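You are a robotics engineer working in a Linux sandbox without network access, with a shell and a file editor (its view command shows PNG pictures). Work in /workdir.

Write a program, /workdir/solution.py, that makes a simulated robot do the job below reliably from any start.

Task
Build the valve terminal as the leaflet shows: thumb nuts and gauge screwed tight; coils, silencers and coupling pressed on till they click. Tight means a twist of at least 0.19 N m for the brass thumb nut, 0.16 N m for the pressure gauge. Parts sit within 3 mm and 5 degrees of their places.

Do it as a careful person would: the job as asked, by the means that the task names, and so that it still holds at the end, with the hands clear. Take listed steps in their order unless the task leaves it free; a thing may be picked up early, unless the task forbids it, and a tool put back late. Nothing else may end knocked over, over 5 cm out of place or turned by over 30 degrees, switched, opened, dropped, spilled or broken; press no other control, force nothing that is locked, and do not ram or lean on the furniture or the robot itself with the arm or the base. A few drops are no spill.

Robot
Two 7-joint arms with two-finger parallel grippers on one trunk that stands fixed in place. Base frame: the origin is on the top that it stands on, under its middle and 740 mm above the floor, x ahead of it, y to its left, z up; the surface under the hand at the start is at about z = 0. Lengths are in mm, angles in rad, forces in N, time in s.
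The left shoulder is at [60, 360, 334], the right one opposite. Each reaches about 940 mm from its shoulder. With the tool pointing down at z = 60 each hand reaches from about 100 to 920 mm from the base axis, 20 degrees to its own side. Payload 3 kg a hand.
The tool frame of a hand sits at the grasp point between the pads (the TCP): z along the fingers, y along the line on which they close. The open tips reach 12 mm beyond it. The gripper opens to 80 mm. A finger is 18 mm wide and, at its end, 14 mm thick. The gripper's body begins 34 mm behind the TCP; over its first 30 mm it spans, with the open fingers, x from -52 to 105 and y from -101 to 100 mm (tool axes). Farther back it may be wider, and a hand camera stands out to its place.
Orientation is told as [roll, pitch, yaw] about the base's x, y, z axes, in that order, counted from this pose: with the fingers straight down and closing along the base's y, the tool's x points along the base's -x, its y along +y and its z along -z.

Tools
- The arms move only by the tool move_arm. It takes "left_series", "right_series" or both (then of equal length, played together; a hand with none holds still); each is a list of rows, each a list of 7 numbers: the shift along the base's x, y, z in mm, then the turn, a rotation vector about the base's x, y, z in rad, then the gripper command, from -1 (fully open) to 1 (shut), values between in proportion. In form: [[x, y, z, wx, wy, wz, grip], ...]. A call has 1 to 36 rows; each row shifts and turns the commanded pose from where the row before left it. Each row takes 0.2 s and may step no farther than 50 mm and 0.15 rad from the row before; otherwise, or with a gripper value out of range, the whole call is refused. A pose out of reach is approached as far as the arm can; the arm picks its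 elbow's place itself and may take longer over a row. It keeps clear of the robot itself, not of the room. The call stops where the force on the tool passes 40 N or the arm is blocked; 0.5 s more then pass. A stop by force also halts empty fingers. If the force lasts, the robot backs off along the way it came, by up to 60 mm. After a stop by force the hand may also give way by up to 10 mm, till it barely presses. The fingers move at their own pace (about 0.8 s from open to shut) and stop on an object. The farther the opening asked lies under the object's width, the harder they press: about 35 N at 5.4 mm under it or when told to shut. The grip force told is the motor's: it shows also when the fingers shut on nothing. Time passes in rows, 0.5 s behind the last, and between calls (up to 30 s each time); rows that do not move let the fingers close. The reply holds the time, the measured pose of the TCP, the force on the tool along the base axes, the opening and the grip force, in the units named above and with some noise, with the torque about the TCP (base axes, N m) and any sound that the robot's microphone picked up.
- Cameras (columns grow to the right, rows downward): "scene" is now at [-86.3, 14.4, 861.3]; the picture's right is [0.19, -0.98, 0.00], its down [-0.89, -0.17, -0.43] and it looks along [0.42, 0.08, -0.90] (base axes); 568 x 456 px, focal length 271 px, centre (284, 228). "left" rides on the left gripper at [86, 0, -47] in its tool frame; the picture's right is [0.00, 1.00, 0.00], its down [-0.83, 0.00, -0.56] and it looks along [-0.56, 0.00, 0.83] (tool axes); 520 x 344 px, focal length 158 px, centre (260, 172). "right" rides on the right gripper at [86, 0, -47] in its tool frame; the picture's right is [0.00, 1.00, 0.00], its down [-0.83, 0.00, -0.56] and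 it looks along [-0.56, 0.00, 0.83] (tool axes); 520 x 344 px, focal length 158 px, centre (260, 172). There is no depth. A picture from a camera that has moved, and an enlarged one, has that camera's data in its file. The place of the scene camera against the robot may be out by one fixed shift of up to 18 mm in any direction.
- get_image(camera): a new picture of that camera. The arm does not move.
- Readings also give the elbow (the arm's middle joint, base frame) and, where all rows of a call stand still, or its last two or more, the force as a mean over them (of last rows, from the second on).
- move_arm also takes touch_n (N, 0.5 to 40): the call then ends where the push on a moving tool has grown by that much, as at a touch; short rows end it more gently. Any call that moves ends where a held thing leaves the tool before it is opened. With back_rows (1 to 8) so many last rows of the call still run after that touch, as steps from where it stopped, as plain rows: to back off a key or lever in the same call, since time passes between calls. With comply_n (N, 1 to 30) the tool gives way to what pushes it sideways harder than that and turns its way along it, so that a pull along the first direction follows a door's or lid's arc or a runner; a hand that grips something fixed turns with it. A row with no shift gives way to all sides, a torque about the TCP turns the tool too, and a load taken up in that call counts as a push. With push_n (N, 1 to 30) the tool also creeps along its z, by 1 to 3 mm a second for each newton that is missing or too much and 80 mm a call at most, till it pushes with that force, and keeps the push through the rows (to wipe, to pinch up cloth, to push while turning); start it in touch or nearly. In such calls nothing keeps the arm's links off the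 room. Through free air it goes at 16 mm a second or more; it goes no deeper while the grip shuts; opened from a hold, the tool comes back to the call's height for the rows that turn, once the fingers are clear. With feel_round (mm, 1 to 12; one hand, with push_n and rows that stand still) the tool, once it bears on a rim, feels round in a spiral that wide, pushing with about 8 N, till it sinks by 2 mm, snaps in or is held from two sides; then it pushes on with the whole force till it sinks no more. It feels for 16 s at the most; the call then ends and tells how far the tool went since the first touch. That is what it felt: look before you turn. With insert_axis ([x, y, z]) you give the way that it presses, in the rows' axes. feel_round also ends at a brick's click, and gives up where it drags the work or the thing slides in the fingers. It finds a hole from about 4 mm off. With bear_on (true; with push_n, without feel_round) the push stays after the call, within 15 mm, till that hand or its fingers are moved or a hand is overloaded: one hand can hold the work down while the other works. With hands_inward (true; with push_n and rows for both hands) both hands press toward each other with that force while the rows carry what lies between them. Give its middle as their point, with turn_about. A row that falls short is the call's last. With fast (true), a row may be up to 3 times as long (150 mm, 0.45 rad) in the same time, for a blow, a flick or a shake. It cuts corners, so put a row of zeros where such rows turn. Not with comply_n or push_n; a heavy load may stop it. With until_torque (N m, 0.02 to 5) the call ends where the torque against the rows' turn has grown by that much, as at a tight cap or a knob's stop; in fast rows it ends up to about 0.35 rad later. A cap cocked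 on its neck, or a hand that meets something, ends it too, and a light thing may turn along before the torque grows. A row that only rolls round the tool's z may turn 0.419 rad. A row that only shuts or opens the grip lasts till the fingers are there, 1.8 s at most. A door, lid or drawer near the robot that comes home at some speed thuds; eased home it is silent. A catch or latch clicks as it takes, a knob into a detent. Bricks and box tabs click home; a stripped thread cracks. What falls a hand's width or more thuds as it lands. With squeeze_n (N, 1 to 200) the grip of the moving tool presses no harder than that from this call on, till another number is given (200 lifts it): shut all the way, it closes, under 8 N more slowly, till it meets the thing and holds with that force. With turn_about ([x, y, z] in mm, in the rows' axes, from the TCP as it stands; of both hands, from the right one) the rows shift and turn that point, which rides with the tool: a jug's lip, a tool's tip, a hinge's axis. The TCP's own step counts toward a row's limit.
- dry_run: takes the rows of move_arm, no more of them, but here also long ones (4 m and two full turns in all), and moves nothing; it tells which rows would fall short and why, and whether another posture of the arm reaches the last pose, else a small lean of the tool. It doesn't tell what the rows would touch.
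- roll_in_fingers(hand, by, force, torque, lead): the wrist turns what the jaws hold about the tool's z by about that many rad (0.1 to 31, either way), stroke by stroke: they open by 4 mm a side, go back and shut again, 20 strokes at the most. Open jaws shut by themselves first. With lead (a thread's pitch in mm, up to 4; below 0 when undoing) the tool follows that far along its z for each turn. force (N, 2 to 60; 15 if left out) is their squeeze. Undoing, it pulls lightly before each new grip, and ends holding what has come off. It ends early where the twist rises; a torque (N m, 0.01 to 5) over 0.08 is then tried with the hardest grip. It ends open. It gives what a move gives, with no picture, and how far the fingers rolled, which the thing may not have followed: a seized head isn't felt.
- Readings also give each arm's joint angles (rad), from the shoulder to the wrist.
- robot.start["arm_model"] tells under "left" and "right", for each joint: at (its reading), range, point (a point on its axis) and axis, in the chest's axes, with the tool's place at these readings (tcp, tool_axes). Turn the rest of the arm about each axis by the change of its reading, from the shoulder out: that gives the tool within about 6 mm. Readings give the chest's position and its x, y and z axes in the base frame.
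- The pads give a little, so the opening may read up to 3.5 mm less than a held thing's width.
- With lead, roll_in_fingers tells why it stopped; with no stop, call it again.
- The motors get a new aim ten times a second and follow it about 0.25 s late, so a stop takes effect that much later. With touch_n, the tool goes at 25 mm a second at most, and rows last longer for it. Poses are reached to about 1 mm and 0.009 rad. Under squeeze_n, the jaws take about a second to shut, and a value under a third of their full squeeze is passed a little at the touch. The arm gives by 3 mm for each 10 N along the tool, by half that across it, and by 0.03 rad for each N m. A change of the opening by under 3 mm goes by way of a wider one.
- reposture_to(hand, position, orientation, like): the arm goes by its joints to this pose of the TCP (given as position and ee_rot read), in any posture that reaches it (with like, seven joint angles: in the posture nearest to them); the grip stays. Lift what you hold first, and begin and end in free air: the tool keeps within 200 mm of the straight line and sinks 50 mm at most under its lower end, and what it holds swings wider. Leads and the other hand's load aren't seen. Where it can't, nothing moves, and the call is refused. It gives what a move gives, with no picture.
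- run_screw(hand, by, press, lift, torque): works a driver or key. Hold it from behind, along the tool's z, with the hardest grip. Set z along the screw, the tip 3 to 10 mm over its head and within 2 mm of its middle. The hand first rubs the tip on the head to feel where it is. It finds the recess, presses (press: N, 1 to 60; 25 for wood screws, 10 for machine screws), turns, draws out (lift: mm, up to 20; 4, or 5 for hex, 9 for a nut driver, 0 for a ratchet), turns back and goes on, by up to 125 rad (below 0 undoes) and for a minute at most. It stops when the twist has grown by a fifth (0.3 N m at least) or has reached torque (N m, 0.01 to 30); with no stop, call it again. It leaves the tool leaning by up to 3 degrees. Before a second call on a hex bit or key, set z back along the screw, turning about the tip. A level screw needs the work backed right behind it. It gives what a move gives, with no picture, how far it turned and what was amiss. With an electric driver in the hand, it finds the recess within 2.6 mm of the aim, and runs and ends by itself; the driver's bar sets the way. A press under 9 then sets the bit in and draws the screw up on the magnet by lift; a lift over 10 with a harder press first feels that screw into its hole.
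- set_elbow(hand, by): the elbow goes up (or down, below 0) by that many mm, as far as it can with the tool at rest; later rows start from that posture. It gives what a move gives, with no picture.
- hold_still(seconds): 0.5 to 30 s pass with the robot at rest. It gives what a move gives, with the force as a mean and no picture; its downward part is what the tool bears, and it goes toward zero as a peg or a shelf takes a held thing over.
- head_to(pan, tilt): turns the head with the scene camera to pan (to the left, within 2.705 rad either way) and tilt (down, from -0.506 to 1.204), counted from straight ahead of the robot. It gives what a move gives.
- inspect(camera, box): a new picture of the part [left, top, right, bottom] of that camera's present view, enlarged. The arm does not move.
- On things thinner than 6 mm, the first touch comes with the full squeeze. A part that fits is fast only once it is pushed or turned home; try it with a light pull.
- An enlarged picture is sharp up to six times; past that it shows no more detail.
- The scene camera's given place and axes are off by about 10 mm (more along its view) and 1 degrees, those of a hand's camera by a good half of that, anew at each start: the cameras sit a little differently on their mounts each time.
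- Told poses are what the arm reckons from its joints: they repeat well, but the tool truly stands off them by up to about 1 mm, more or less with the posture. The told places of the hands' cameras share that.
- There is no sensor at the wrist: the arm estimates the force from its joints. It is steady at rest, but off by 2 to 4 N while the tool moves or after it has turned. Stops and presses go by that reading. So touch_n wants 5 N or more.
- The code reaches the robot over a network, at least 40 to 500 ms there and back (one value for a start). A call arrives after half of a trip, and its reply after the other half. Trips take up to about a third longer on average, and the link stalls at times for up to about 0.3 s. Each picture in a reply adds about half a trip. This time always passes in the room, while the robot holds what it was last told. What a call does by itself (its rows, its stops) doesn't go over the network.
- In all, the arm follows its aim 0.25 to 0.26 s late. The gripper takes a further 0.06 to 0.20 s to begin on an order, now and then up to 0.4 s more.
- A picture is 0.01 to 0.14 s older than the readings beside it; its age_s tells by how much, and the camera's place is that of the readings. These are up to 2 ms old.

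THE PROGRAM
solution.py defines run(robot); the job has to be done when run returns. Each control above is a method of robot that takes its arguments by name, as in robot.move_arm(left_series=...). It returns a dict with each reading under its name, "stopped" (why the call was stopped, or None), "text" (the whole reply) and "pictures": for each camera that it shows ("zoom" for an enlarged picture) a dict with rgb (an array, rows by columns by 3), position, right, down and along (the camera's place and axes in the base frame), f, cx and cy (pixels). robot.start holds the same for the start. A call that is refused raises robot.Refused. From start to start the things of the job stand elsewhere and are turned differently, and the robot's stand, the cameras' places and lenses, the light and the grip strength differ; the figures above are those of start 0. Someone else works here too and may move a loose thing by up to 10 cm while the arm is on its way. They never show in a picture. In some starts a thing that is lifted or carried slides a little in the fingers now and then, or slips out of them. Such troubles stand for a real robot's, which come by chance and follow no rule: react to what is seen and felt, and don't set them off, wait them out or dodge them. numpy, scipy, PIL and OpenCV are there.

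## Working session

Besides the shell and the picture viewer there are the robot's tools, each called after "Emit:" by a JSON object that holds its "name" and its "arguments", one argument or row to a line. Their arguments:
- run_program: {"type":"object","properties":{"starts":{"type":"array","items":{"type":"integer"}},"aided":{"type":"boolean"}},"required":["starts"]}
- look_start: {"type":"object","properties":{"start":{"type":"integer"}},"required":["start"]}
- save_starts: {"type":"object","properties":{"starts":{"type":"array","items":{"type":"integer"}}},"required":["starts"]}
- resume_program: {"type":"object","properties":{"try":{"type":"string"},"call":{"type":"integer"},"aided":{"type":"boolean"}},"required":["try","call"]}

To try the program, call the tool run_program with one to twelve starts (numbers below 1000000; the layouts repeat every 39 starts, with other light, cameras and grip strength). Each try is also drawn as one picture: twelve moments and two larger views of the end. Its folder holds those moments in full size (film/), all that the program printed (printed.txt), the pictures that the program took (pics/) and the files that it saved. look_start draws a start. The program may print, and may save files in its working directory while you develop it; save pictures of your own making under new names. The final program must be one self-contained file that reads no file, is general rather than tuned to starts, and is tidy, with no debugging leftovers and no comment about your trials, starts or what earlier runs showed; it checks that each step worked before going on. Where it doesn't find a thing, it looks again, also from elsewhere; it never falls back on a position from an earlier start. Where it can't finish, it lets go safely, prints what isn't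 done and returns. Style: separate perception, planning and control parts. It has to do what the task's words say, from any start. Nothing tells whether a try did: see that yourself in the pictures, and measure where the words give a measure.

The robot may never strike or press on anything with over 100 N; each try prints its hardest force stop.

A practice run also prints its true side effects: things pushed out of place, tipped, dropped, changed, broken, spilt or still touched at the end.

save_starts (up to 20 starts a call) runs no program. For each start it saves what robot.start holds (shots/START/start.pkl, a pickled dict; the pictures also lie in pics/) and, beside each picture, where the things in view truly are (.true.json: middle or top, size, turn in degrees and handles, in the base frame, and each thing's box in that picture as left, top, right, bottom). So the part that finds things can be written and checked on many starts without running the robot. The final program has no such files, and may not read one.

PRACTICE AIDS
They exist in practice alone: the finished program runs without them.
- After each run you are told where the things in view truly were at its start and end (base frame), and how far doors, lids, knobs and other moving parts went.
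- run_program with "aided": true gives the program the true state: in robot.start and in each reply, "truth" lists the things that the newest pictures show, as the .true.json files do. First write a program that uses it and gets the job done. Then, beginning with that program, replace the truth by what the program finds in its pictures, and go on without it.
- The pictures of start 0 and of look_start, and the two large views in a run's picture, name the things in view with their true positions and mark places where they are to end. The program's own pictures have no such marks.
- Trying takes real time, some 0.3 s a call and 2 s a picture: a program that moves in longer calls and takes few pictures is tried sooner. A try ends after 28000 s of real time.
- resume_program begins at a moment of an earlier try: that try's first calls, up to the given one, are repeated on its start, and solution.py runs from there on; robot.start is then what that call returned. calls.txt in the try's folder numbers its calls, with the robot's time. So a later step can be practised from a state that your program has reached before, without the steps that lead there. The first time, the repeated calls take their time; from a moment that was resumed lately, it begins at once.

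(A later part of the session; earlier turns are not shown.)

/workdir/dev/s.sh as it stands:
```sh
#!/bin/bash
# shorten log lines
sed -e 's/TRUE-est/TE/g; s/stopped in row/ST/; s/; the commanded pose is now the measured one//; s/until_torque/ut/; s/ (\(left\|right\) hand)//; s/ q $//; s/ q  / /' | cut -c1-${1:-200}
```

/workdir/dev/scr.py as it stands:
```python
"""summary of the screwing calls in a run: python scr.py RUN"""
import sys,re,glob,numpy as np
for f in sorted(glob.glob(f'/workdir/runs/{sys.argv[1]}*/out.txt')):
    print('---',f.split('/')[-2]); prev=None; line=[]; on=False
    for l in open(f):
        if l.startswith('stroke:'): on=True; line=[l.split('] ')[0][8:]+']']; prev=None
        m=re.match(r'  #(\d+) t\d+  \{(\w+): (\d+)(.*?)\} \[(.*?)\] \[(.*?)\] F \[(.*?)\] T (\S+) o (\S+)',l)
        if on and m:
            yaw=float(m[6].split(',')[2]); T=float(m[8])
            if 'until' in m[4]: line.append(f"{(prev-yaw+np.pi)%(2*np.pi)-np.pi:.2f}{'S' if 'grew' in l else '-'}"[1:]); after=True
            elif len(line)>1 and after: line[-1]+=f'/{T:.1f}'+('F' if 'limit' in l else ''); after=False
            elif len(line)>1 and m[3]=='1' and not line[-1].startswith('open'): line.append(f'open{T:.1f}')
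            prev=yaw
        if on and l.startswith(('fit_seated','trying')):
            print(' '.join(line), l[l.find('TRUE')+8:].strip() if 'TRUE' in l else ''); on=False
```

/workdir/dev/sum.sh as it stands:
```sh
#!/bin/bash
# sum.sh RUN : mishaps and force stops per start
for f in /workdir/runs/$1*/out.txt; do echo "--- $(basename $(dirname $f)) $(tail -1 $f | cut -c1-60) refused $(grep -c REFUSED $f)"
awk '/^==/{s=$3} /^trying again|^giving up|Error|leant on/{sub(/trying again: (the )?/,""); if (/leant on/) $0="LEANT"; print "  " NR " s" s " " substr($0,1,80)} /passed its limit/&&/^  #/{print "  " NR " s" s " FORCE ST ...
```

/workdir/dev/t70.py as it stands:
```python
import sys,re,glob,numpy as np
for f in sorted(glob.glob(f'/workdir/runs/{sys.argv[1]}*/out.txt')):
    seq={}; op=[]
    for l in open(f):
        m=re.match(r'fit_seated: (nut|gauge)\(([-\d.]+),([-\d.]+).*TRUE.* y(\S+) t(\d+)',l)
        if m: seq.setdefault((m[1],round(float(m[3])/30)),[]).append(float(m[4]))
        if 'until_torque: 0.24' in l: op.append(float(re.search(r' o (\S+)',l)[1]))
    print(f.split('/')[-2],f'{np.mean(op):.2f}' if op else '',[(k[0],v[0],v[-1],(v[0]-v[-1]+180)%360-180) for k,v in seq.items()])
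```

```bash
cd /workdir && export OMP_NUM_THREADS=1 OPENBLAS_NUM_THREADS=1 && dev/sum.sh 036 && python dev/t70.py 036 && python dev/scr.py 036 | cut -c1-200
```

```text
--- 036_start40 END t1410 real 2164 cpu 151 refused 0
  302 s2 FORCE STOP
  579 s9 thumb nut does not lie as it was seen
  787 s11 twist on the thumb nut does not rise to 0.19 N m
--- 036_start42 END t1066 real 1561 cpu 91 refused 0
  334 s7 left arm finds no way to [250. 330. 132.]
--- 036_start45 END t1601 real 2109 cpu 214 refused 16
  901 s15 left arm finds no way to [ 217. -381.  130.]
  911 s15 left arm fell short of [ 218. -381.   54.]
  926 s15 left arm finds no way to [ 218. -381.  130.]
  934 s15 right arm finds no way to [ 219. -382.  134.]
  957 s15 right arm finds no way to [ 281. -169.  135.]
--- 036_start49 END t1613 real 2184 cpu 345 refused 1
  112 s0 right arm was stopped: stopped in row 1 (right hand): the held thing left the to
  515 s9 FORCE STOP
  601 s11 right arm finds no way to [ 339. -409.  114.]
  1222 s13     if s.t > s.limit: raise SystemError('dev limit')
  1224 s13 SystemError: dev limit
--- 036_start51 END t1264 real 1751 cpu 160 refused 0
  264 s4 left arm was stopped: stopped in row 5 (left hand): the held thing left the tool
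  429 s8 right arm was stopped: stopped in row 1 (right hand): the force on the tool chan
  758 s14 pressure gauge does not lie as it was seen
--- 036_start53 END t1514 real 2090 cpu 226 refused 4
  137 s0 left arm was stopped: stopped in row 5 (left hand): the held thing left the tool
  214 s1 FORCE STOP
  856 s13 valve coil does not lie as it was seen
  948 s15 right arm finds no way to [ 288. -430.  114.]
--- 036_start56 END t1328 real 1955 cpu 158 refused 0
  680 s11 twist on the thumb nut does not rise to 0.19 N m
--- 036_start82 END t1494 real 2044 cpu 176 refused 80
  788 s15 left arm fell short of [ 155. -272.   57.]
  812 s15 left arm finds no way to [ 156. -273.  134.]
  877 s15 right arm finds no way to [ 163. -274.  135.]
  891 s15 right arm was stopped: stopped in row 7 (right hand): the force on the tool chan
  897 s15 left arm finds no way to [ 157. -268.  135.]
  901 s15 right arm finds no way to [ 157. -268.  135.]
  950 s15 left arm finds no way to [ 163. -272.  135.]
  1003 s15 left arm finds no way to [ 155. -271.  134.]
036_start40  [('nut', 51.0, -29.0, 80.0), ('nut', 15.0, 34.0, -19.0), ('gauge', -161.0, -161.0, 0.0)]
036_start42  [('nut', -71.0, -171.0, 100.0), ('nut', -109.0, -95.0, -14.0), ('gauge', 157.0, 157.0, 0.0)]
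036_start45  [('nut', 50.0, -50.0, 100.0), ('nut', -15.0, -10.0, -5.0), ('gauge', -139.0, -139.0, 0.0)]
036_start49  [('nut', -34.0, -137.0, 103.0), ('nut', -81.0, -74.0, -7.0)]
036_start51  [('nut', 93.0, 151.0, -58.0), ('nut', -74.0, -122.0, 48.0), ('gauge', -67.0, -67.0, 0.0)]
036_start53  [('nut', -15.0, -116.0, 101.0), ('nut', 137.0, 148.0, -11.0), ('gauge', -112.0, -112.0, 0.0)]
036_start56  [('nut', -24.0, -88.0, 64.0), ('nut', -144.0, -128.0, -16.0), ('gauge', -106.0, -106.0, 0.0)]
036_start82  [('nut', 142.0, 38.0, 104.0), ('nut', -126.0, -119.0, -7.0), ('gauge', 8.0, 8.0, 0.0)]
--- 036_start40
right [339.5,108.8,83.5 h-144 l0] [-0.5 -0.8  0.5] y170.0 t0
left [339.0,-107.9,83.5 h36 l0] .18-/0.2 .01S/0.2 .18-/0.2 .18-/0.3 .02S/0.2 .12S/0.0 open0.1 [ 0.  -0.1 -0.5] y34.0 t0
left [339.7,108.1,83.5 h47 l0] .18-/0.0 .18-/0.2 .18-/0.1 .17-/0.2 .02S/0.1 .18-/0.2 .01S/0.2 .18-/0.2 .17-/0.1 .18-/0.1 open-0.0 [-0.7 -0.1 -0.5] y-25.0 t0
right [339.5,108.8,83.5 h-144 l0] .18-/-0.2 .17-/0.1 .07S/-0.0 .18-/0.1 .04S/-0.1 .19-/0.1 .11S/0.1 open0.2 [-0.5 -0.8 -0.5] y-29.0 t0
right [339.2,-107.2,83.5 h-155 l0] .10S/0.1 .15S/0.1 .17S/-0.2 .10S/0.2 .17-/0.1 .10S/0.2 .15S/-0.1 .12S/0.3 open0.2 [-0.2 -0.8 -0.5] y34.0 t0
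left [287.3,-29.8,57.0 h36 l0] .01S/0.5 .01S/0.3 open0.0 [-0.3 -0.2  0.5] y-161.0 t0
--- 036_start42
right [339.2,7.1,83.5 h-144 l0] [-0.2  0.9  0.5] y36.0 t0
left [339.4,-208.5,83.5 h25 l0] .18-/0.3 .02S/0.0 .03S/0.1 open-0.0 [-0.4  0.5 -0.5] y-95.0 t0
left [339.5,7.5,83.5 h36 l0] .17-/0.5 .18-/0.3 .02S/0.2 .18-/0.4 .18-/0.5 .13S/0.3 .17S/0.4 .07S/0.3 .01S/0.0 open0.0 [-0.5  0.5 -0.5] y-171.0 t0
left [339.4,-208.5,83.5 h25 l0] .18-/0.1 .18-/0.3 .17-/0.6 .18-/0.5 .01S/0.1 .05S/-0.2 open-0.1 [-0.4  0.5 -0.5] y-95.0 t0
left [287.4,-130.5,57.0 h-101 l0] .01S/0.6 .00S/0.7 open0.0 [-0.4  0.5  0.5] y157.0 t0
--- 036_start45
right [338.0,-91.4,83.5 h-155 l0] [ 1.  -0.6  0.5] y156.0 t0
left [337.9,-308.2,83.5 h25 l0] .03S/0.2 .01S/0.2 open0.1 [ 1.1  0.2 -0.5] y-10.0 t0
left [338.6,-92.2,83.5 h36 l0] .02S/0.3 .03S/0.1 open-0.1 [ 0.4  0.2 -0.5] y-50.0 t0
left [337.9,-308.2,83.5 h25 l0] .01S/0.1 .01S/0.2 open0.0 [ 1.1  0.2 -0.5] y-10.0 t0
left [286.1,-230.0,57.0 h25 l0] .00S/0.4 .01S/0.6 open0.2 [0.9 0.  0.5] y-139.0 t0
--- 036_start49
left [338.9,-192.6,83.5 h25 l0] [0.1 0.6 0.5] y71.0 t0
right [339.3,-408.7,83.5 h-76 l0] 
right [339.3,-408.7,83.5 h25 l0] .00S/0.2 0.00S/0.1 open-0.1 [-0.3  0.7 -0.5] y-74.0 t0
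left [338.9,-192.6,83.5 h25 l0] .00S/0.3 .00S/0.4 open0.1 [ 0.1  0.6 -0.5] y-137.0 t0
right [339.3,-408.7,83.5 h25 l0] .00S/0.1 .01S/0.1 open-0.1 [-0.3  0.7 -0.5] y-74.0 t0
--- 036_start51
right [338.1,-91.5,83.5 h-155 l0] [ 0.9 -0.5  0.5] y-148.0 t0
left [338.2,-308.2,83.5 h25 l0] .09S/0.5 .03S/-0.1 open-0.1 [ 0.8  0.2 -0.5] y-122.0 t0
left [338.0,-92.2,83.5 h36 l0] .01S/-0.0 .01S/-0.0 open-0.0 [1.  0.2 0.5] y151.0 t0
left [338.2,-308.2,83.5 h25 l0] .17-/0.0 .03S/0.1 .03S/0.2 open0.1 [ 0.8  0.2 -0.5] y-122.0 t0
left [286.1,-230.3,57.0 h25 l0] .01S/0.4 .00S/0.3 open0.1 [0.9 0.3 0.5] y-67.0 t0
--- 036_start53
left [340.1,-291.5,83.5 h25 l0] [-1.1 -0.5  0.5] y90.0 t0
right [339.5,-508.3,83.5 h104 l0] .01S/0.3 .07S/0.1 open-0.1 [-0.5  0.3 -0.5] y148.0 t0
left [340.1,-291.5,83.5 h25 l0] .13S/-0.1 .13S/0.2 .11S/0.0 .05S/0.5 open0.1 [-1.1 -0.5 -0.5] y-116.0 t0
right [339.5,-508.3,83.5 h104 l0] .02S/0.3 .04S/0.3 open0.0 [-0.5  0.3 -0.5] y148.0 t0
right [287.6,-430.2,57.0 h-88 l0] 
right [287.6,-430.2,57.0 h25 l0] .01S/0.6 .00S/0.8 open0.1 [-0.6  0.2  0.5] y-112.0 t0
--- 036_start56
right [339.3,57.3,83.5 h-144 l0] [-0.3  0.7  0.5] y97.0 t0
left [339.2,-158.4,83.5 h25 l0] .18-/0.1 .03S/0.1 .05S/0.0 open0.0 [-0.2  0.4 -0.5] y-128.0 t0
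left [339.3,57.6,83.5 h47 l0] .17-/0.1 .00S/0.2 .01S/0.2 open0.2 [-0.3  0.4 -0.5] y-88.0 t0
left [339.2,-158.4,83.5 h25 l0] .08S/0.1 .17-/0.1 .02S/0.2 .18-/0.0 .18-/0.2 .18-/0.2 .17-/-0.1 .18-/-0.1 .18-/-0.1 .18-/0.3 open0.1 [-0.2  0.4 -0.5] y-128.0 t0
left [339.2,-158.4,83.5 h-23 l0] .03S/0.0 .03S/0.3 open0.1 [-0.2  0.4 -0.5] y-128.0 t0
left [287.2,-80.4,57.0 h34 l0] .01S/0.6 .01S/0.4 open-0.0 [-0.2  0.4  0.5] y-106.0 t0
--- 036_start82
right [287.9,7.5,83.5 h-144 l0] [1.1 0.5 0.5] y-116.0 t0
left [288.8,-208.5,83.5 h25 l0] .02S/0.4 .07S/0.4 open-0.0 [ 0.2  0.5 -0.5] y-119.0 t0
left [288.6,7.5,83.5 h36 l0] .01S/0.1 .02S/0.2 open0.1 [ 0.4  0.5 -0.5] y38.0 t0
left [288.8,-208.5,83.5 h25 l0] .10S/0.4 .02S/0.3 open0.1 [ 0.2  0.5 -0.5] y-119.0 t0
left [236.7,-130.6,57.0 h25 l0] .00S/0.8 .00S/0.9 open0.1 [0.3 0.6 0.5] y8.0 t0
```

```bash
cd /workdir && cat dev/r.sh; grep -n "^==" runs/036_start49/out.txt | cut -c1-100; sed -n '/^== action 1[56]/,$p' runs/036_start49/out.txt | grep -v "^  #" | cut -c1-220 | head -70
```

```text
#!/bin/bash
sed -e "s/'//g; s/reposture_to {hand: \([lr]\)[a-z]*, position: /RP \1 /; s/, orientation: [^]]*\], like://; s/F \[[^]]*\] T [-0-9.]* //; s/ it found no way there; nothing moved//; s/\(\.[0-9]\)[0-9]\([],]\)/\1\2/g" | /workdir/dev/s.sh ${1:-170}
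91:== put_on 0 seal plate call 74 t97
209:== put_on 1 seal plate call 164 t288
239:== put_on 2 seal plate call 185 t321
277:== put_on 3 seal plate call 213 t360
307:== put_on 4 solenoid valve call 234 t394
340:== put_on 5 solenoid valve call 258 t431
368:== put_on 6 blanking block call 277 t461
401:== put_on 7 solenoid valve call 301 t492
433:== put_on 8 clamp bar call 324 t524
489:== put_on 9 thumb nut call 368 t600
520:== screw 10 thumb nut call 390 t633
559:== put_on 10 thumb nut call 426 t732
599:== screw 11 thumb nut call 456 t784
645:== screw 11 thumb nut call 497 t890
673:== screw 11 thumb nut call 522 t938
701:== put_on 11 valve coil call 547 t981
733:== put_on 12 valve coil call 570 t1021
768:== put_on 13 valve coil call 596 t1089
```

```bash
cd /workdir && cat src/d_planning.py
```

```text
# ======================================================================================================================
# Planning
# ======================================================================================================================

SIDES = {"right": -1, "left": 1}
SHOULDERS = {side: np.array([60.0, 360 * sign, 334]) for side, sign in SIDES.items()}
JOINT_LOW = np.array([-2.862, -1.728, -2.862, 0.47, -2.862, -0.576, -3.648])
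JOINT_HIGH = np.array([2.862, 1.728, 2.862, 3.0, 2.862, 3.124, 2.077])
# Out at the side and back, where an arm is least in the way of the other one and of the scene camera.
PARKED = np.array([-2.6, -0.3, 0.3, 2.4, 0.1, 1.04, -0.06])
UPPER_ARM, FOREARM, WRIST = np.array([82.5, 0, 316]), np.array([-82.5, 0, 384]), np.array([-88.0, 0, 207])
# Balls that fill the links of the right arm: the joint in whose frame each is given, its middle and its radius.
LINK_BALLS = np.array(
    [(0, 0, y, z, 56) for y, z in ((0, -150), (-15, -110), (-40, -65), (-74, 0), (-20, 0))]
    + [(1, 0, y, z, 56) for y, z in ((20, 0), (74, 0), (40, 65), (15, 110), (0, 150), (0, 195), (0, 235))]
    + [(2, 40, 25, 275, 56), (2, 82, 55, 316, 57), (3, 0, -55, 0, 57), (3, 0, 0, 0, 55), (3, -42, -25, 42, 56)]
    + [(4, 0, y, z, radius) for y, z, radius in ((0, -300, 56), (0, -260, 56), (0, -215, 56), (45, -175, 42),
                                                 (80, -125, 28), (88, -85, 28), (90, -45, 34), (84, 0, 45), (45, 0, 45))]
    + [(5, 0, -8, 0, 50), (5, -45, 0, 0, 48)] + [(5, -88, 0, z, 45) for z in (-36, 0, 45, 85)], float)
PILLARS = (((60, -360), 74), ((60, 360), 74), ((0, 0), 50))  # where the arms' columns and the mast stand; their radii
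BERTH, GRAZE = 23.0, 3.0  # the distance that the robot keeps between its own parts, and how much of it it may give up
CLEAR_HEIGHT = 102.0  # above everything on the manifold and round it
TURNINGS = ((0, 1), (0.4, 1), (0, 0.6))  # the shares of a way during which the tool may turn
RANDOM = np.random.default_rng(0)
PUT_ON, RUN_DOWN, TIGHTEN = "put on", "run down", "tighten"


def agenda():
    """The work in its order. One nut alone would lever the bar up, so it is tightened only when both are down."""
    first_nut, second_nut = (step for step in STEPS if step.part is NUT)
    for step in STEPS:
        yield PUT_ON, step
        if step is first_nut:
            yield RUN_DOWN, step
        elif step.part.thread:
            yield from ((TIGHTEN, each) for each in ((step, first_nut, step) if step is second_nut else (step,)))


def tool_pose(position, heading, lean=0.0):
    """The tool pointing down, its camera looking toward the heading; with a lean its body goes that way."""
    return pose(position, (0, 0, heading)) @ pose(turn=(0, lean + PI, 0))


def heading_of(tool):
    return bearing(tool[:3, 1]) - PI / 2


def about(axis, angles):
    """Rotation matrices about y (axis 1) or z (axis 2)."""
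    first, second = (axis + 1) % 3, (axis + 2) % 3
    matrix = np.zeros((*np.shape(angles), 3, 3))
    matrix[..., axis, axis] = 1
    matrix[..., first, first] = matrix[..., second, second] = np.cos(angles)
    matrix[..., second, first] = np.sin(angles)
    matrix[..., first, second] = -matrix[..., second, first]
    return matrix


def rod(start, end, radius):
    """A cylinder between two points, as solids and their pose."""
    way = unit(end - start)
    turn = unit(np.cross((0, 0, 1), way) + 1e-7) * angle_between(way, (0, 0, 1))
    return [cylinder(radius, (0, norm(end - start)))], pose(start, turn)


# The fixed parts of the robot, with the berth that it keeps from them.
MAST = [rod(np.zeros(3), np.array([-160.0, 0, 835]), 18 + BERTH),
        ([cylinder(50, (0, 88)), box((-110, 70), (-28, 28), (88, 108))], pose())]
COLUMNS = [([cylinder(80 + BERTH, (0, 160)), cylinder(56 + BERTH, (0, 410)), box((-177, 0), (-93, 93), (0, 123))],
            pose(shoulder * (1, 1, 0))) for shoulder in SHOULDERS.values()]


def trunk_gap(points, radii=0.0):
    """How much nearer some points, or balls round them, may come to the fixed parts of the robot."""
    if np.min(points[:, 0] - radii) > 200:
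        return np.inf
    return min((gaps(solids, carried(inv(frame), points)) - radii).min() for solids, frame in MAST + COLUMNS)


def elbow_height(joints):
    """How far the elbow is over the shoulder."""
    return np.cos(joints[..., 1]) * UPPER_ARM[2] - np.sin(joints[..., 1]) * np.cos(joints[..., 2]) * UPPER_ARM[0]


def awkwardness(joints):
    """It grows as joints near their stops, as the arm twists, as the elbow drops, and as the arm stretches."""
    return (2 * np.maximum(0.5 - np.minimum(joints - JOINT_LOW, JOINT_HIGH - joints), 0).sum(-1)
            + np.abs(joints) @ (0.05, 0, 0.2, 0, 0.5, 0, 0.1) + np.maximum(150 - elbow_height(joints), 0) / 60
            + 3 * np.maximum(1.2 - joints[..., 3], 0))


# Poses of the tool along a way, and the joint angles at each.
Trace = namedtuple("Trace", "tools postures")


class Kinematics:
    """The links of one arm. The left one is the right one's mirror image."""

    def __init__(self, side):
        self.side, self.shoulder = side, SHOULDERS[side]
        self.mirror = np.diag([1.0, -SIDES[side], 1])

    def frames(self, joints):
        """The axes of each joint's frame, which are mirrored in the left arm, and their origins."""
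        turns = self.mirror @ list(itertools.accumulate(map(about, (2, 1) * 4, joints), np.matmul))
        elbow = self.shoulder + turns[2] @ UPPER_ARM
        wrist = elbow + turns[3] @ FOREARM
        return turns, np.array([self.shoulder] * 3 + [elbow, wrist, wrist, wrist + turns[5] @ WRIST])

    def chain(self, joints):
        """The tool's pose, and a point on each joint's axis and that axis."""
        turns, points = self.frames(joints)
        tool = pose(points[6])
        tool[:3, :3] = turns[6] @ self.mirror
        return tool, points, turns[range(7), :, (2, 1, 2, 1, 2, 1, 2)] * self.mirror[1, 1]

    def balls(self, joints):
        """The balls that fill the links, and then points all over the gripper: middle and radius of each."""
        turns, points = self.frames(joints)
        joint = LINK_BALLS[:, 0].astype(int)
        links = points[joint] + np.einsum("nij,nj->ni", turns[joint], LINK_BALLS[:, 1:4])
        gripper = points[6] + GRIPPER_POINTS @ turns[6].T
        return np.c_[links, LINK_BALLS[:, 4]], np.c_[gripper, np.zeros(len(gripper))]

    def screens(self, joints):
        """The links as they stand in a camera's way."""
        tool, points, axes = self.chain(joints)
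        shoulder, elbow, wrist = points[2:5]
        foot = shoulder * (1, 1, 0)
        return [rod(foot, shoulder, 76), ([box((-160, 25), (-92, 92), (0, 12))], pose(foot)),
                rod(shoulder - 135 * axes[1], shoulder + 135 * axes[1], 66), rod(shoulder, elbow, 90),
                rod(elbow - 115 * axes[3], elbow + 115 * axes[3], 66), rod(elbow, wrist, 95),
                rod(wrist, carried(tool, (0, 0, -207)), 70)]

    def elbow_room(self, joints):
        """How much nearer the arm may come to the trunk, to the other arm when that is parked, and to itself."""
        links, gripper = self.balls(joints)
        outer = np.vstack([links[14:], gripper])
        pairs = (outer, PARKED_BESIDE[self.side]), (outer[7:], links[:12]), (gripper, links[12:24])
        return min(trunk_gap(outer[:, :3], outer[:, 3]),
                   *((cdist(a[:, :3], b[:, :3]) - a[:, 3:] - b[:, 3]).min() - BERTH for a, b in pairs))

    def postures(self, tool):
        """Joint angles that give a pose, and how awkward each posture is; the easiest first."""
        last = np.arange(JOINT_LOW[6], JOINT_HIGH[6], 0.04)
        hand = self.mirror @ tool[:3, :3] @ self.mirror @ about(2, -last)
        wrist = self.mirror @ (tool[:3, 3] - self.shoulder) - hand @ WRIST
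        upper, fore = norm(UPPER_ARM), norm(FOREARM)
        bends = np.arctan2(UPPER_ARM[0], UPPER_ARM[2]) - np.arctan2(FOREARM[0], FOREARM[2])
        found = []
        with np.errstate(invalid="ignore"):
            q4 = np.arccos((np.sum(wrist ** 2, 1) - upper ** 2 - fore ** 2) / (2 * upper * fore)) + bends
            in_forearm, in_hand = FOREARM + about(1, -q4) @ UPPER_ARM, np.einsum("nij,ni->nj", hand, wrist)
            spread = np.arccos(in_forearm[:, 2] / np.hypot(in_hand[:, 0], in_hand[:, 2]))
            for wrist_sign in (1, -1):
                q6 = wrapped(wrist_sign * spread - np.arctan2(in_hand[:, 0], in_hand[:, 2]))
                q5 = wrapped(bearing(in_forearm.T) - bearing(np.einsum("nij,nj->in", about(1, q6), in_hand)))
                arm = hand @ about(1, -q6) @ about(2, -q5) @ about(1, -q4)
                for sign in (1, -1):
                    found.append(np.c_[bearing(sign * arm[:, :, 2].T), sign * np.arccos(arm[:, 2, 2]),
                                       np.arctan2(sign * arm[:, 2, 1], -sign * arm[:, 2, 0]), q4, q5, q6, last]
                                 [wrist[:, 2] > -200])
            joints = np.vstack(found)
            joints = joints[(np.minimum(joints - JOINT_LOW, JOINT_HIGH - joints).min(1) > 0.08)
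                            & (elbow_height(joints) > -40)]
        costs = awkwardness(joints)
        return joints[np.argsort(costs)], np.sort(costs)

    def strain(self, tool):
        """How awkward the easiest posture is at a pose, and how near that lies to either arm's column."""
        crowding = max(320 - norm(tool[:2, 3] - self.shoulder[:2] * (1, -1)), 0) / 40
        cramping = 2 * ramp(self.polar(tool)[0], 350, 320)
        return min(self.postures(raised(tool, 20) if cramping else tool)[1], default=np.inf) + crowding + cramping

    def solve(self, joints, goal):
        """The posture that gives a pose with the least motion of the joints. None if the arm falls short."""
        low, high = JOINT_LOW + 0.02, JOINT_HIGH - 0.02
        before = np.inf
        for _ in range(30):
            tool, points, axes = self.chain(joints)
            shift, turn = difference(tool, goal)
            miss = np.r_[shift / 300, turn]
            if norm(miss) < 0.005:
                return joints
            if norm(miss) > 0.97 * before:
                break
            before = norm(miss)
            slopes, free = np.vstack([np.cross(axes, tool[:3, 3] - points).T / 300, axes.T]), np.ones(7, bool)
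            for _ in range(2):
                step = (slopes * free).T @ np.linalg.solve(slopes * free @ slopes.T + 1e-3 * np.eye(6), miss)
                free &= ((joints > low) | (step > 0)) & ((joints < high) | (step < 0))
            joints = np.clip(joints + step / max(1, np.abs(step).max() / 0.15), low, high)
        return None

    def trace(self, joints, tools, load, then=()):
        """The poses as the arm can follow them, and go straight on through those that come then. None if it can't.

        Near its column the elbow and the wrist come to their stops. The tool is leaned as far as it takes to spare
        them, without hanging lower for it, except at the poses that come then.
        """
        stages, lean, traced = [(tool, 0.6) for tool in tools], 0.0, Trace([], [])
        least = min(self.elbow_room(joints) - 1, -GRAZE)
        for start, end in zip([tools[-1], *then], then):
            stages += [(tool, 0.6) for tool in between(start, end)[:-1]] + [(end, 0)]
        for tool, give in stages:
            axis, spare = self.chain(joints)[2][5], 0.09 if give else 0.04
            for lean in np.arange(max(lean - 0.12, 0), give, 0.06) if give else (0,):
                goal = lifted(moved(tool, turn=lean * axis), load, lowest(tool, load)) if lean else tool
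                found = self.solve(joints, goal)
                if found is not None and min(JOINT_HIGH[3] - found[3], found[5] - JOINT_LOW[5]) > spare:
                    break
            else:
                return None
            if self.elbow_room(found) < least:
                return None
            joints = found
            traced.tools.append(goal)
            traced.postures.append(joints)
        return traced

    def arrivals(self, joints, goal, then, load):
        """Unlike postures at the goal from which the arm gets on through the poses that come then, the best first."""
        first, tried = (then or [goal])[0], []
        postures, costs = self.postures(first)
        postures = postures[np.argsort(costs + 0.1 * norm(postures - joints, axis=1))]
        elbow_room = functools.cache(lambda k: self.elbow_room(postures[k]))
        for least, (k, posture) in itertools.product((14, 2, 1 - GRAZE), enumerate(postures)):
            if all(norm(posture - other) > 0.7 for other in tried) and elbow_room(k) > least:
                tried.append(posture)
                upward = self.trace(posture, between(first, goal, 30), load)
                if upward and self.trace(upward.postures[-1], upward.tools[-1:], load, then):
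                    yield upward.postures[-1]

    def polar(self, tool):
        """Radius and bearing of the tool about the arm's column."""
        offset = tool[:2, 3] - self.shoulder[:2]
        return norm(offset), bearing(offset)

    def place(self, radius, azimuth, z):
        return self.shoulder * (1, 1, 0) + radius * level(azimuth) + (0, 0, z)


PARKED_BESIDE = {side: Kinematics(other).balls(PARKED)[0][:17] for side, other in itertools.permutations(SIDES)}


class Room:
    """What the hand has to keep clear of: the table, the robot's pillars and the given things."""

    def __init__(self, things):
        self.points = np.vstack([thing.points() for thing in things] + [np.zeros((0, 3))])

    def near(self, point, radius, above=-1.0):
        room = Room([])
        room.points = self.points[(norm(self.points[:, :2] - point[:2], axis=1) < radius) & (self.points[:, 2] > above)]
        return room

    def gap(self, solids, frame):
        """The distance of solids from the things, counted up to 30 mm."""
        points = carried(inv(frame), self.points)
        low = np.min([solid.middle - solid.half for solid in solids], 0) - 30
        high = np.max([solid.middle + solid.half for solid in solids], 0) + 30
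        return gaps(solids, points[((points > low) & (points < high)).all(1)]).min(initial=30.0)

    def clearance(self, tool, opening, load=None):
        """The distance of the hand, and of the load that it holds, from the things.

        It is below zero also where they are in the table or too near the robot.
        """
        body, tips = carried(tool, HAND_POINTS), carried(tool, finger_corners(opening))
        if min(body[:, 2].min() - 1, tips[:, 2].min()) < 0.7:
            return -1.0
        clearance, spare = self.gap(HAND_BODY + fingers(opening), tool), trunk_gap(np.vstack([body, tips]))
        if load:
            clearance = min(clearance, self.gap(load.kind.solids, tool @ load.pose))
            spare = min(spare, trunk_gap(carried(tool, load.points()[::7])) + BERTH / 2)
        return min(clearance, spare / 2 + 5) if spare > -GRAZE else -1.0

    def is_free(self, tools, opening, load, margin=8.0):
< truncated lines 279-445 >
...(heading_of(tool)))
            if (long_sides or not twist) and gaps(HAND_BODY, carried(inv(tool), thing.points())).min() > 3:
                cost += 30 * abs(lean) / np.ptp(part.zone) + 20 * abs(roll) + 12 * abs(twist) + abs(shift)
                span = (width + 18 * abs(np.sin(twist))) / np.cos(twist)
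                yield Grasp(moved(tool, turn=(0, 0, twist)), span, width, as_held(thing, tool), cost)


def visit(room, tool, width, plays):
    """How the hand best stands at a pose, with one of the given plays between each pad and the thing."""
    best = Visit(np.inf, tool, width)
    for play in plays:
        clearance = room.clearance(tool, width + 2 * play)
        cost = max(10 - clearance, 0) ** 2 / 8 + (plays[0] - play) / 3
        if clearance > 1.0 and cost < best.cost:
            best = Visit(cost, tool, width + 2 * play)
        if clearance > 10:
            break
    return best


def seatings(room, seat, grasp):
    """The ways in which the hand can stand with its load on the seat, or on the beginning of its thread."""
    part, slant = grasp.load.kind, skew(grasp.load)
    if slant > (1.1 if part.clicks or part.thread else 0.3):
        return []
    room = room.near(seat[:3, 3], 300, above=MANIFOLD_TOP + 1 if slant < 0.15 or part is PLATE else -1.0)
    return [visit(room, raised(seat, part.thread) @ spin(angle) @ inv(grasp.load.pose), grasp.width, (7, 4, 2.5))
            for angle in np.arange(0, 2 * PI - 0.01, part.period or PI / 8)]


def restings(grasp, rest):
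    """Poses of the tool, over the origin, in which it sets its load down in a way of resting, or all but does."""
    load, hand = grasp.load, np.vstack([HAND_POINTS, finger_corners(grasp.width)])
    for twist in (0, PI)[:1 if load.kind.period > PI else 2]:
        exact = rest @ spin(twist) @ inv(load.pose)
        lean = np.arctan2(exact[2, 0], -exact[2, 2])
        if abs(exact[2, 1]) > 0.1:
            continue
        for short in (0, 0.07, 0.14, 0.21):
            tool = exact @ pose(turn=(0, -np.sign(lean) * short, 0))
            tool = raised(tool, 0.3 - carried(tool, load.points())[:, 2].min())
            lift = max(1 - carried(tool, hand)[:, 2].min(), 3 - carried(tool, HAND_POINTS)[:, 2].min(), 0)
            if lift < 3:
                yield moved(tool, (*-carried(tool, load.middle)[:2], lift))
                break


def lookouts(arm, point, heading, room):
    """Poses from which the hand's camera looks at a point on the table, the handiest first."""
    options = []
    for way, (back, height) in itertools.product(np.arange(12) * PI / 6, ((20, 150), (110, 170), (200, 220))):
        tool = tool_pose((*(point - back * level(way))[:2], height), way)
        cost = arm.strain(tool) + 0.5 * abs(wrapped(way - heading)) + back / 70
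        eye = carried(tool, (86, 0, -47))
        sight = eye + np.linspace(0, 0.8, 12)[:, None] * (point - eye)
        if cost < np.inf and all(norm(sight[:, :2] - place, axis=1).min() > radius + 10 for place, radius in PILLARS):
            options.append((cost, tool))
    for cost, tool in sorted(options, key=lambda option: option[0]):
        if room.is_free([tool], 80, None, margin=20):
            yield cost, tool


def blind_spot(unseen, manifold):
    """The middle of the largest patch among the unseen spots on which a part could stand. None if there is none."""
    for place, radius in PILLARS:
        unseen = unseen[norm(unseen[:, :2] - place, axis=1) > radius + 15]
    if not len(unseen):
        return None
    company = KDTree(unseen).query_ball_point(unseen, 100, return_length=True)
    best = np.argmax(company * np.exp(-norm((unseen - manifold[:3, 3]) / (250, 450, 1), axis=1) ** 2))
    return unseen[best] if company[best] > 2 else None


def calibration_poses(arm, manifold):
    """Poses that differ in place, height and heading, and in which the hand's camera sees the manifold."""
    radius, azimuth = arm.polar(manifold)
    middle = arm.place(np.clip(radius, 350, 640), azimuth, 0)
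    return [tool_pose(middle + carried(spin(azimuth), offset), azimuth + turn)
            for offset, turn in (((0, 70, 210), -0.3), ((20, 50, 130), -0.9), ((-10, 0, 125), 0),
                                 ((20, -50, 130), 0.9), ((0, -70, 210), 0.3))]


# A way to get a thing: with which arm, how the hand stands for it, and either its grasp or by how much it is dragged.
Plan = namedtuple("Plan", "cost side thing pick grasp drag", defaults=[None] * 5)
# A way to turn a part on its seat: with which arm, from which pose of the tool, with which opening, by which angle.
Stroke = namedtuple("Stroke", "cost side tool opening angle")


class Planner:
    """Chooses how things are taken and left. It shuns the poses at which something has gone wrong before."""

    LEANS = (0.3, -0.3, 0.6, -0.52, 0.78, 0.88, 0.98, 1.05)
    DODGES = ((0.25, 0), (-0.25, 0), (0.45, 0), (-0.45, 0), (0, 6), (0, -6))
    DETOUR = 9.0  # the cost of setting a thing down and taking it anew
    # Leans and dodges that are tried in turn, and the cost under which a plan is good enough to try no more.
    CHOICES = (((0,), [(0, 0)], DETOUR), (LEANS, [(0, 0)], 2.5 * DETOUR), ((0, *LEANS), DODGES, np.inf))

    def __init__(self, bench):
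        self.bench, self.setbacks, self.detours, self.reach = bench, [], [], {}
        self.arms = {side: Kinematics(side) for side in bench.frames}

    def room(self, without=None):
        return Room([thing for thing in self.bench.things() if thing is not without])

    def misgiving(self, side, tool):
        offsets = [difference(other, tool) for each, other in self.setbacks if each == side]
        turns = np.array([norm(turn) for shift, turn in offsets if norm(shift) < 20])
        return len(turns) + 2 * np.sum(turns < 0.45) ** 2 + 2 * np.sum(turns < 0.04)

    def is_urgent(self, thing):
        """Whether a part lies on the manifold, or where the growing terminal would later keep the hand from it."""
        if thing.middle[2] > MANIFOLD_TOP + 1:
            return True
        last = max(step.number for step in STEPS if step.part is thing.kind)
        terminal = [Thing(step.part, self.bench.frame @ step.seat) for step in STEPS[:last]]
        failures = sum(norm(tool[:2, 3] - thing.middle[:2]) < 30 for _, tool in self.setbacks)
        if last <= len(self.bench.seated) or failures > 4 or distance(thing.points()[::9], terminal) > 120:
            return False
        room = Room(self.bench.fixed + terminal).near(thing.middle, 320)
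        return all(visit(room, each.tool, each.width, (5,)).cost > 5 for each in grasps(thing))

    def attainable(self, side, tool):
        """Whether an arm can come down to a pose from above, which near the robot is not a matter of course."""
        if all(norm(tool[:2, 3] - place) > radius + 275 for place, radius in PILLARS):
            return True
        key = (side, *np.round(tool[:3, 3] / 8), *np.round(tool[:3, 2], 1), *np.round(2 * tool[:2, 1]))
        if key not in self.reach:
            self.reach[key] = any(map(len, self.arms[side].arrivals(PARKED, lifted(tool), [tool], None)))
        return self.reach[key]

    def effort(self, side, each):
        """The cost of a visit for one arm."""
        return each.cost + (each.cost < np.inf and self.arms[side].strain(each.tool) + self.misgiving(side, each.tool))

    def easiest(self, side, visits):
        """The visit that suits an arm best, with the arm's effort as its cost."""
        best = Visit(np.inf, None, None)
        for each in sorted(visits, key=lambda each: each.cost):
            if each.cost >= best.cost:
                break
            cost = self.effort(side, each)
            if cost < best.cost and self.attainable(side, each.tool):
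                best = each._replace(cost=cost)
        return best

    def seating(self, side, step, grasp):
        return self.easiest(side, seatings(self.room(), self.bench.seat(step, side), grasp))

    def stroke(self, step, busy):
        """The best way to turn the part of a step about its thread. None if there is none."""
        part, strokes, notch = step.part, [], PI / 16
        room = Room([Thing(thing.kind, raised(thing.pose, 4 * (thing in self.bench.loose)))
                     for thing in self.bench.things() if thing is not self.bench.on_seat(step)])
        for (side, arm), play in itertools.product(self.arms.items(), (4, 2.5)):
            place, opening = carried(self.bench.seat(step, side), (0, 0, part.holds[0][1])), part.widths[1] + 2 * play
            near, tools = room.near(place, 300, MANIFOLD_TOP + 1), [tool_pose(place, k * notch) for k in range(32)]
            barred = np.array([k * notch for k, tool in enumerate(tools) if near.clearance(tool, opening) < 1.5])
            for middle in tools:
                for joints, strain in itertools.islice(zip(*arm.postures(middle)), 1):
                    free = np.abs(wrapped(barred - heading_of(middle))).min(initial=PI) - notch
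                    half = min(free, joints[6] - JOINT_LOW[6] - 0.4, JOINT_HIGH[6] - joints[6] - 0.4, 2.2)
                    if half > 0.15:
                        start = moved(middle, turn=(0, 0, half))
                        cost = strain + part.thread / half - play / 3 + (side != busy) + self.misgiving(side, start)
                        strokes.append(Stroke(cost, side, start, opening, 2 * half))
        return min(strokes, key=lambda stroke: stroke.cost, default=None)

    def clearings(self, side):
        """Free places that suit this arm and the one nearest to the manifold, after a detour both; the best first."""
        outward = np.abs(carried(inv(self.bench.frame), self.bench.spots) - WORK_AREA.middle) - WORK_AREA.half
        spots = self.bench.spots[self.bench.seen & (outward[:, :2].max(1) < -110)]
        others = np.vstack([self.room().points[::3], self.bench.spots[~self.bench.seen]])
        costs = np.maximum(110 - KDTree(others[:, :2]).query(spots[:, :2])[0], 0) / 12
        for each in self.arms if self.detours else (side, next(iter(self.arms))):
            costs += np.maximum(np.abs(norm(spots[:, :2] - SHOULDERS[each][:2], axis=1) - 480) - 100, 0) / 50
        costs += np.maximum(170 - spots[:, 0], 0) / 10
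        chosen = []
        for spot in spots[np.argsort(costs)[:150]]:
            if all(norm(spot - other) > 60 for other in chosen):
                chosen.append(spot)
        return chosen[:4]

    def righting(self, side, room, thing):
        """The cost of leaving a thing other than upright: it tips over, or has to be taken again from its top."""
        rest = thing.settled()
        tool = tool_pose((*rest.middle[:2], 30), bearing(rest.pose[:3, 2]), 1.0)
        return (25 * abs(rest.tilt() - thing.tilt()) + 6 * rest.tilt()
                + (rest.tilt() > 1.2 and min(self.effort(side, visit(room, tool, 56, (9,))), 10)))

    def resting(self, side, grasp):
        """How the hand best sets its load down in a free place, as nearly upright as it can."""
        room, part, visits = self.room(), grasp.load.kind, []
        ways = [tool for rest in part.rests for tool in restings(grasp, rest)]
        for spot in self.clearings(side):
            near = room.near(spot, 300)
            for tool, angle in itertools.product(ways, np.arange(8) * PI / 4):
                each = visit(near, pose(spot, (0, 0, angle)) @ tool, grasp.width, (8,))
                if each.cost < np.inf:
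                    left = Thing(part, each.tool @ grasp.load.pose)
                    visits.append(each._replace(cost=each.cost + self.righting(side, near, left)))
        return self.easiest(side, visits)

    def picks(self, things, leans, dodges, busy):
        """The ways to take up one of the things, the cheapest first. Changing from the busy arm costs something."""
        plans = []
        for thing in things:
            room = self.room(without=thing).near(thing.middle, 320)
            for grasp in grasps(thing, leans, dodges):
                pick = visit(room, grasp.tool, grasp.span, (9, 5, 2.5))
                cost = 3 * (1 - thing.match) + grasp.cost
                plans += [Plan(cost + self.effort(side, pick) + 1.5 * (side != busy), side, thing, pick, grasp)
                          for side in self.arms]
        return sorted(plans, key=lambda plan: plan.cost)

    def plan(self, step, things, busy):
        """The best way to take up one of the things: to seat it, else to set it down better. None if there is none."""
        best, endings, detour = Plan(np.inf), {}, self.DETOUR * (1 + self.detours.count(step.part))
        for leans, dodges, enough in self.CHOICES:
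            for plan in self.picks(things, leans, dodges, busy):
                if plan.cost >= best.cost:
                    break
                if not self.attainable(plan.side, plan.pick.tool):
                    continue
                key = (plan.side, plan.thing.kind, *np.round(plan.grasp.load.pose.ravel(), 1))
                if key not in endings:
                    cost = self.seating(plan.side, step, plan.grasp).cost if plan.thing.kind is step.part else np.inf
                    endings[key] = cost if cost < np.inf else detour + self.resting(plan.side, plan.grasp).cost
                cost = plan.cost + endings[key] + 3 * skew(plan.grasp.load)
                if cost < best.cost:
                    best = plan._replace(cost=cost)
            if best.cost < enough:
                break
        return best if best.thing else None

    def drag(self, things):
        """The best way to drag a flat thing under the fingertips to where it can be taken. None if there is none."""
        plans = []
        for thing, side in itertools.product([thing for thing in things if thing.kind in (BAR, PLATE)], (-1, 1)):
            room, part = self.room(without=thing).near(thing.middle, 400), thing.kind
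            tool = tool_pose(thing.middle + (0, 0, part.size[2] / 2 + TIP), bearing(thing.pose[:3, 0]) + side * PI / 2)
            pick, margin = Visit(0, tool, min(part.size[0] - 30, 40)), min(room.gap(part.solids, thing.pose), 5) - 0.5
            for way in map(level, np.arange(12) * PI / 6):
                for length in range(0, 130, 8):
                    there = Thing(part, moved(thing.pose, length * way))
                    if room.gap(part.solids, there.pose) < margin or room.clearance(moved(tool, length * way),
                                                                                    pick.opening) < 1.5:
                        break
                    cost = length / 30 + min(visit(room, each.tool, each.width, (9, 5)).cost + each.cost
                                             for each in grasps(there))
                    plans += [Plan(cost + self.effort(side, pick), side, thing, pick, drag=length * way)
                              for side in self.arms if cost < np.inf]
        return min([plan for plan in plans if plan.cost < np.inf], key=lambda plan: plan.cost, default=None)
```

```bash
cd /workdir && sed -n '768,1222p' runs/036_start49/out.txt | grep -v "^  #" | cut -c1-200 | head -60
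```

```text
== put_on 13 valve coil call 596 t1089
plan: valve coil of 1: None cpu1.0
drag: None 
take_stock: coil(416.4,-236.1,12.3 y-81.2 t90.0 m0.99) cpu6.5
plan: valve coil of 1: None cpu1.0
drag: None 
take_stock: coil(415.6,-236.2,12.3 y-80.2 t90.0 m0.99) cpu7.7
plan: valve coil of 1: None cpu0.9
drag: None 
take_stock: silencer(394.0,108.2,-0.0 y135.5 t0.0 m0.65) silencer(492.9,-514.5,-0.0 y53.5 t0.0 m0.80) coupling(477.2,-618.4,0.0 y103.3 t0.0 m0.90) cpu5.6
plan: valve coil of 1: None cpu0.9
drag: None 
take_stock: gauge(226.2,-652.1,0.0 y153.1 t0.0 m0.85) cpu1.7
plan: valve coil of 1: None cpu0.6
drag: None 
take_stock: coupling(476.5,-617.0,0.0 y97.9 t0.0 m0.86) cpu1.0
plan: valve coil of 1: None cpu0.6
drag: None 
take_stock:  
plan: valve coil of 1: None cpu0.6
drag: None 
take_stock: gauge(226.5,-651.7,0.0 y153.2 t0.0 m0.79) thing(32.4,-397.6,0.0 y0.0 t0.0 m0.00) cpu2.6
plan: valve coil of 1: None cpu0.6
drag: None 
take_stock: silencer(492.3,-513.6,-0.0 y57.3 t0.0 m0.91) 
plan: valve coil of 1: None cpu0.6
drag: None 
take_stock:  
plan: valve coil of 1: None cpu0.6
drag: None 
take_stock: gauge(226.1,-652.2,0.0 y152.8 t0.0 m0.91) cpu1.5
plan: valve coil of 1: None cpu0.7
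drag: None 
take_stock:  
plan: valve coil of 1: None cpu0.8
drag: None 
take_stock:  
plan: valve coil of 1: None cpu0.8
drag: None 
take_stock: coil(415.5,-236.1,12.3 y-79.8 t90.0 m0.95) cpu6.2
plan: valve coil of 1: None cpu0.6
drag: None 
take_stock:  
plan: valve coil of 1: None cpu0.6
drag: None 
take_stock:  
plan: valve coil of 1: None cpu0.6
drag: None 
take_stock:  
plan: valve coil of 1: None cpu0.6
drag: None 
take_stock:  cpu3.2
plan: valve coil of 1: None cpu0.6
drag: None 
take_stock:  cpu1.0
plan: valve coil of 1: None cpu0.6
drag: None 
take_stock: silencer(393.4,108.2,-0.0 y135.5 t0.0 m0.89) cpu2.8
plan: valve coil of 1: None cpu0.7
drag: None 
```

```bash
cd /workdir && sed -n '279,446p' src/d_planning.py
```

```text
        return all(self.near(tool[:3, 3], 330, 60).clearance(tool, opening, load) > margin for tool in tools)


def extent(load):
    """Points all over the open hand and its load, in the tool's frame."""
    return np.vstack([HAND_POINTS, OPEN_FINGERS] + ([load.points()] if load else []))


def lowest(tool, load):
    return carried(tool, extent(load))[:, 2].min()


def lifted(tool, load=None, height=CLEAR_HEIGHT):
    """The pose straight above at which the hand and its load hang no lower than a height."""
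    return raised(tool, max(height - lowest(tool, load), 0))


def through(start, tools, step=45.0):
    """Closely spaced poses on the straight ways from the start through some poses."""
    return [each for a, b in zip([start, *tools], tools) for each in between(a, b, step)]


def route(arm, start, goal, turn, bulge=0.0, rise=0.0, turning=(0, 1)):
    """Poses that swing round the arm's column from start to goal while the tool turns about the vertical.

    The way bulges outward and rises by so much in its middle; the tool turns during the given share of it.
    """
    (first, begin), (last, end) = arm.polar(start), arm.polar(goal)
    leaning = difference(start, moved(goal, turn=(0, 0, -turn)))[1]
    length = np.hypot((end - begin) * max(first, last), last - first) + abs(goal[2, 3] - start[2, 3])
    count = int(max((length + 3 * abs(bulge) + 3 * rise) / 45,
                    (abs(turn) + norm(leaning)) / 0.14 / (turning[1] - turning[0]))) + 1
    tools = []
    for share in np.arange(1, count + 1) / count:
        hump, turned = min(3 * share, 1, 3 - 3 * share), ramp(share, *turning)
        tool = spin(turn * turned) @ pose(turn=leaning * turned) @ start
        tool[:3, 3] = arm.place(first + (last - first) * share + bulge * hump, begin + (end - begin) * share,
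                                start[2, 3] + (goal[2, 3] - start[2, 3]) * share + rise * hump)
        tools.append(tool)
    return tools


def routes(arm, joints, start, goal, then, room, opening, load):
    """Free ways to the goal that the arm can follow from its posture, each with the way on through what comes then."""
    shortest, tolerable = wrapped(heading_of(goal) - heading_of(start)), arm.strain(goal) + 2
    for turn in (shortest, shortest - np.copysign(2 * PI, shortest)):
        ways = (route(arm, start, goal, turn, bulge, rise, turning)
                for rise in (0, 130) for bulge in (0, -70, 70, -150, 150) for turning in TURNINGS)
        for tools in itertools.islice((way for way in ways if room.is_free(way[:-1], opening, load)), 4):
            traced = arm.trace(joints, tools, load, then)
            if traced and awkwardness(traced.postures[len(tools) - 1]) < tolerable and room.is_free(
                    [leaned for tool, leaned in zip(tools[:-1], traced.tools) if leaned is not tool], opening, load, 4):
                yield traced.tools[:len(tools)], traced.tools[len(tools):]


def joint_route(arm, start, end, room, opening, load):
    """Postures through which the joints can go evenly from one posture to another. None if no free way is found.

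    Branches are grown at random from both ends until two of them can be joined.
    """
    ends = [arm.chain(joints)[0] for joints in (start, end)]
    floor = min(70, *(lowest(tool, load) - 1 for tool in ends))
    margin = np.clip(min(room.clearance(tool, opening, load) for tool in ends) - 2, 0, 12)
    least = min(10, *(arm.elbow_room(joints) - 1 for joints in (start, end)))
    reach, tall = max(560, *(arm.polar(tool)[0] + 30 for tool in ends)), room.near(arm.shoulder, 1000, 100)

    def is_free(joints):
        tool, (_, _, shoulder, elbow, wrist, _, _), _ = arm.chain(joints)
        if lowest(tool, load) < floor or arm.polar(tool)[0] > reach or tool[2, 3] > 650 or min(elbow[2], wrist[2]) < 150:
            return False
        solids, frame = rod(shoulder, elbow, 70)
        return (gaps(solids, carried(inv(frame) @ tool, extent(load))).min() > 0
                and arm.elbow_room(joints) > least
                and room.near(tool[:3, 3], 330, floor - 15).clearance(tool, opening, load) > margin
                and tall.gap(*rod(elbow, wrist, 70)) > 0)

    def steps(a, b, size):
        return list(np.linspace(a, b, int(np.abs(b - a).max() / size) + 2)[1:])

    def joined(a, b):
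        postures = steps(a, b, 0.06 if floor == 70 else 0.015)
        return all(map(is_free, postures[::-5] + postures))

    def nearest(tree, joints):
        return min(tree, key=lambda branch: norm(branch[-1] - joints))

    trees = [[start]], [[end]]
    for attempt in range(400):
        target = RANDOM.uniform(JOINT_LOW + 0.15, JOINT_HIGH - 0.15) if attempt else start
        branch = nearest(trees[attempt % 2], target)
        tip = branch[-1] + unit(target - branch[-1]) * RANDOM.uniform(0.2, 1)
        if joined(branch[-1], tip):
            trees[attempt % 2].append(branch + [tip])
            first, second = (nearest(tree, tip) for tree in trees)
            if joined(first[-1], second[-1]):
                way, rest = [start], first[1:] + second[::-1]
                while rest:
                    skip = next(k for k in reversed(range(len(rest))) if k == 0 or joined(way[-1], rest[k]))
                    way, rest = way + steps(way[-1], rest[skip], 1.0), rest[skip + 1:]
                return way[1:]
    return None


def drawn_in(arm, tool, radius):
    """The tool shifted toward the arm's column till it is within a radius of it."""
    present, azimuth = arm.polar(tool)
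    return moved(tool, min(radius - present, 0) * level(azimuth))


# A way to hold a thing: the tool's pose, the width that the fingers have to span and the one that they close to, the
# thing in the tool's frame, and its cost.
Grasp = namedtuple("Grasp", "tool span width load cost")
# A pose of the tool at which it takes or leaves a thing, the opening of the fingers there, and the cost of both.
Visit = namedtuple("Visit", "cost tool opening")


def as_held(thing, tool):
    """The thing in the tool's frame. A round thing's own turn tells nothing, so its y is laid along the tool's."""
    frame = inv(tool) @ thing.pose
    if thing.kind.period == 0:
        frame = frame @ spin(bearing(frame[1, :2]) - PI / 2)
    return Thing(thing.kind, frame, thing.match)


def squared(load):
    """The load as the closing pads leave it: midway between them, and square to them."""
    across = max((sign * load.pose[:3, axis] for axis in (0, 1) for sign in (-1, 1)), key=lambda way: way[1])
    frame = moved(load.pose, turn=np.cross(across, (0, 1, 0)), about=(0, 0, 0))
    return Thing(load.kind, moved(frame, (0, -frame[1, 3], 0)), load.match)


def skew(load):
    """The angle by which the tool leans against the axis of its load."""
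    return angle_between(load.pose[:3, 2], (0, 0, -1))


def grasps(thing, leans=(0,), dodges=((0, 0),)):
    """Ways to take a thing with the tool leaning by the given angles. The pads close level, or nearly so.

    A dodge is a twist, with which the pads close askew to long sides and turn them square, and a shift off the middle.
    """
    part, upright = thing.kind, thing.tilt() < 0.3
    if part.period:
        ways = [(bearing(thing.pose[:3, axis]), width) for axis, width in part.widths.items()
                if abs(thing.pose[2, axis]) < 0.5]
    elif abs(thing.pose[2, 2]) > 0.99:
        ways = [(way, part.widths[1]) for way in np.arange(12) * PI / 12]
    else:
        ways = [(bearing(thing.pose[:3, 2]) + PI / 2, part.widths[1])]
    core = carried(thing.pose, (0, 0, np.mean(part.zone)))
    floor = max(thing.points()[:, 2].min(), 0)
    top = carried(thing.pose, [(0, 0, z) for z in part.zone])[:, 2].max() + (8 if part.period and not upright else 0)
    rolls = (0,) if upright or part.period else (0, 0.2, -0.2)
    for (way, width), side, lean, roll in itertools.product(ways, (-1, 1), leans, rolls):
        tool = moved(tool_pose(core, way + side * PI / 2, lean), turn=roll * thing.pose[:3, 2])
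        if upright and lean == 0:
            tools = [(1.2 * rank, moved(tool, carried(thing.pose, (0, 0, hold)) - core) @ pose((along, 0, 0)))
                     for rank, (along, hold) in enumerate(part.holds)]
        else:
            tool = moved(tool, -(3 if lean < 0.8 else 6) * tool[:3, 2])
            tip = carried(tool, finger_corners(width + 10))[:, 2].min()
            least = max(floor + 1.2 - tip, 2.5 - carried(tool, HAND_POINTS)[:, 2].min(), 0)
            tools = [(max(tip + lift + 7 - top, 0) + (lift - least) / 3, raised(tool, lift))
                     for lift in (least, least + 6) if tip + lift < top - 2.5 - (lift - least)]
        long_sides = part.period and width < 30
        for (cost, tool), (twist, shift) in itertools.product(tools, dodges):
            tool = moved(tool, shift * (3 if long_sides else np.cos(lean)) * level(heading_of(tool)))
            if (long_sides or not twist) and gaps(HAND_BODY, carried(inv(tool), thing.points())).min() > 3:
```

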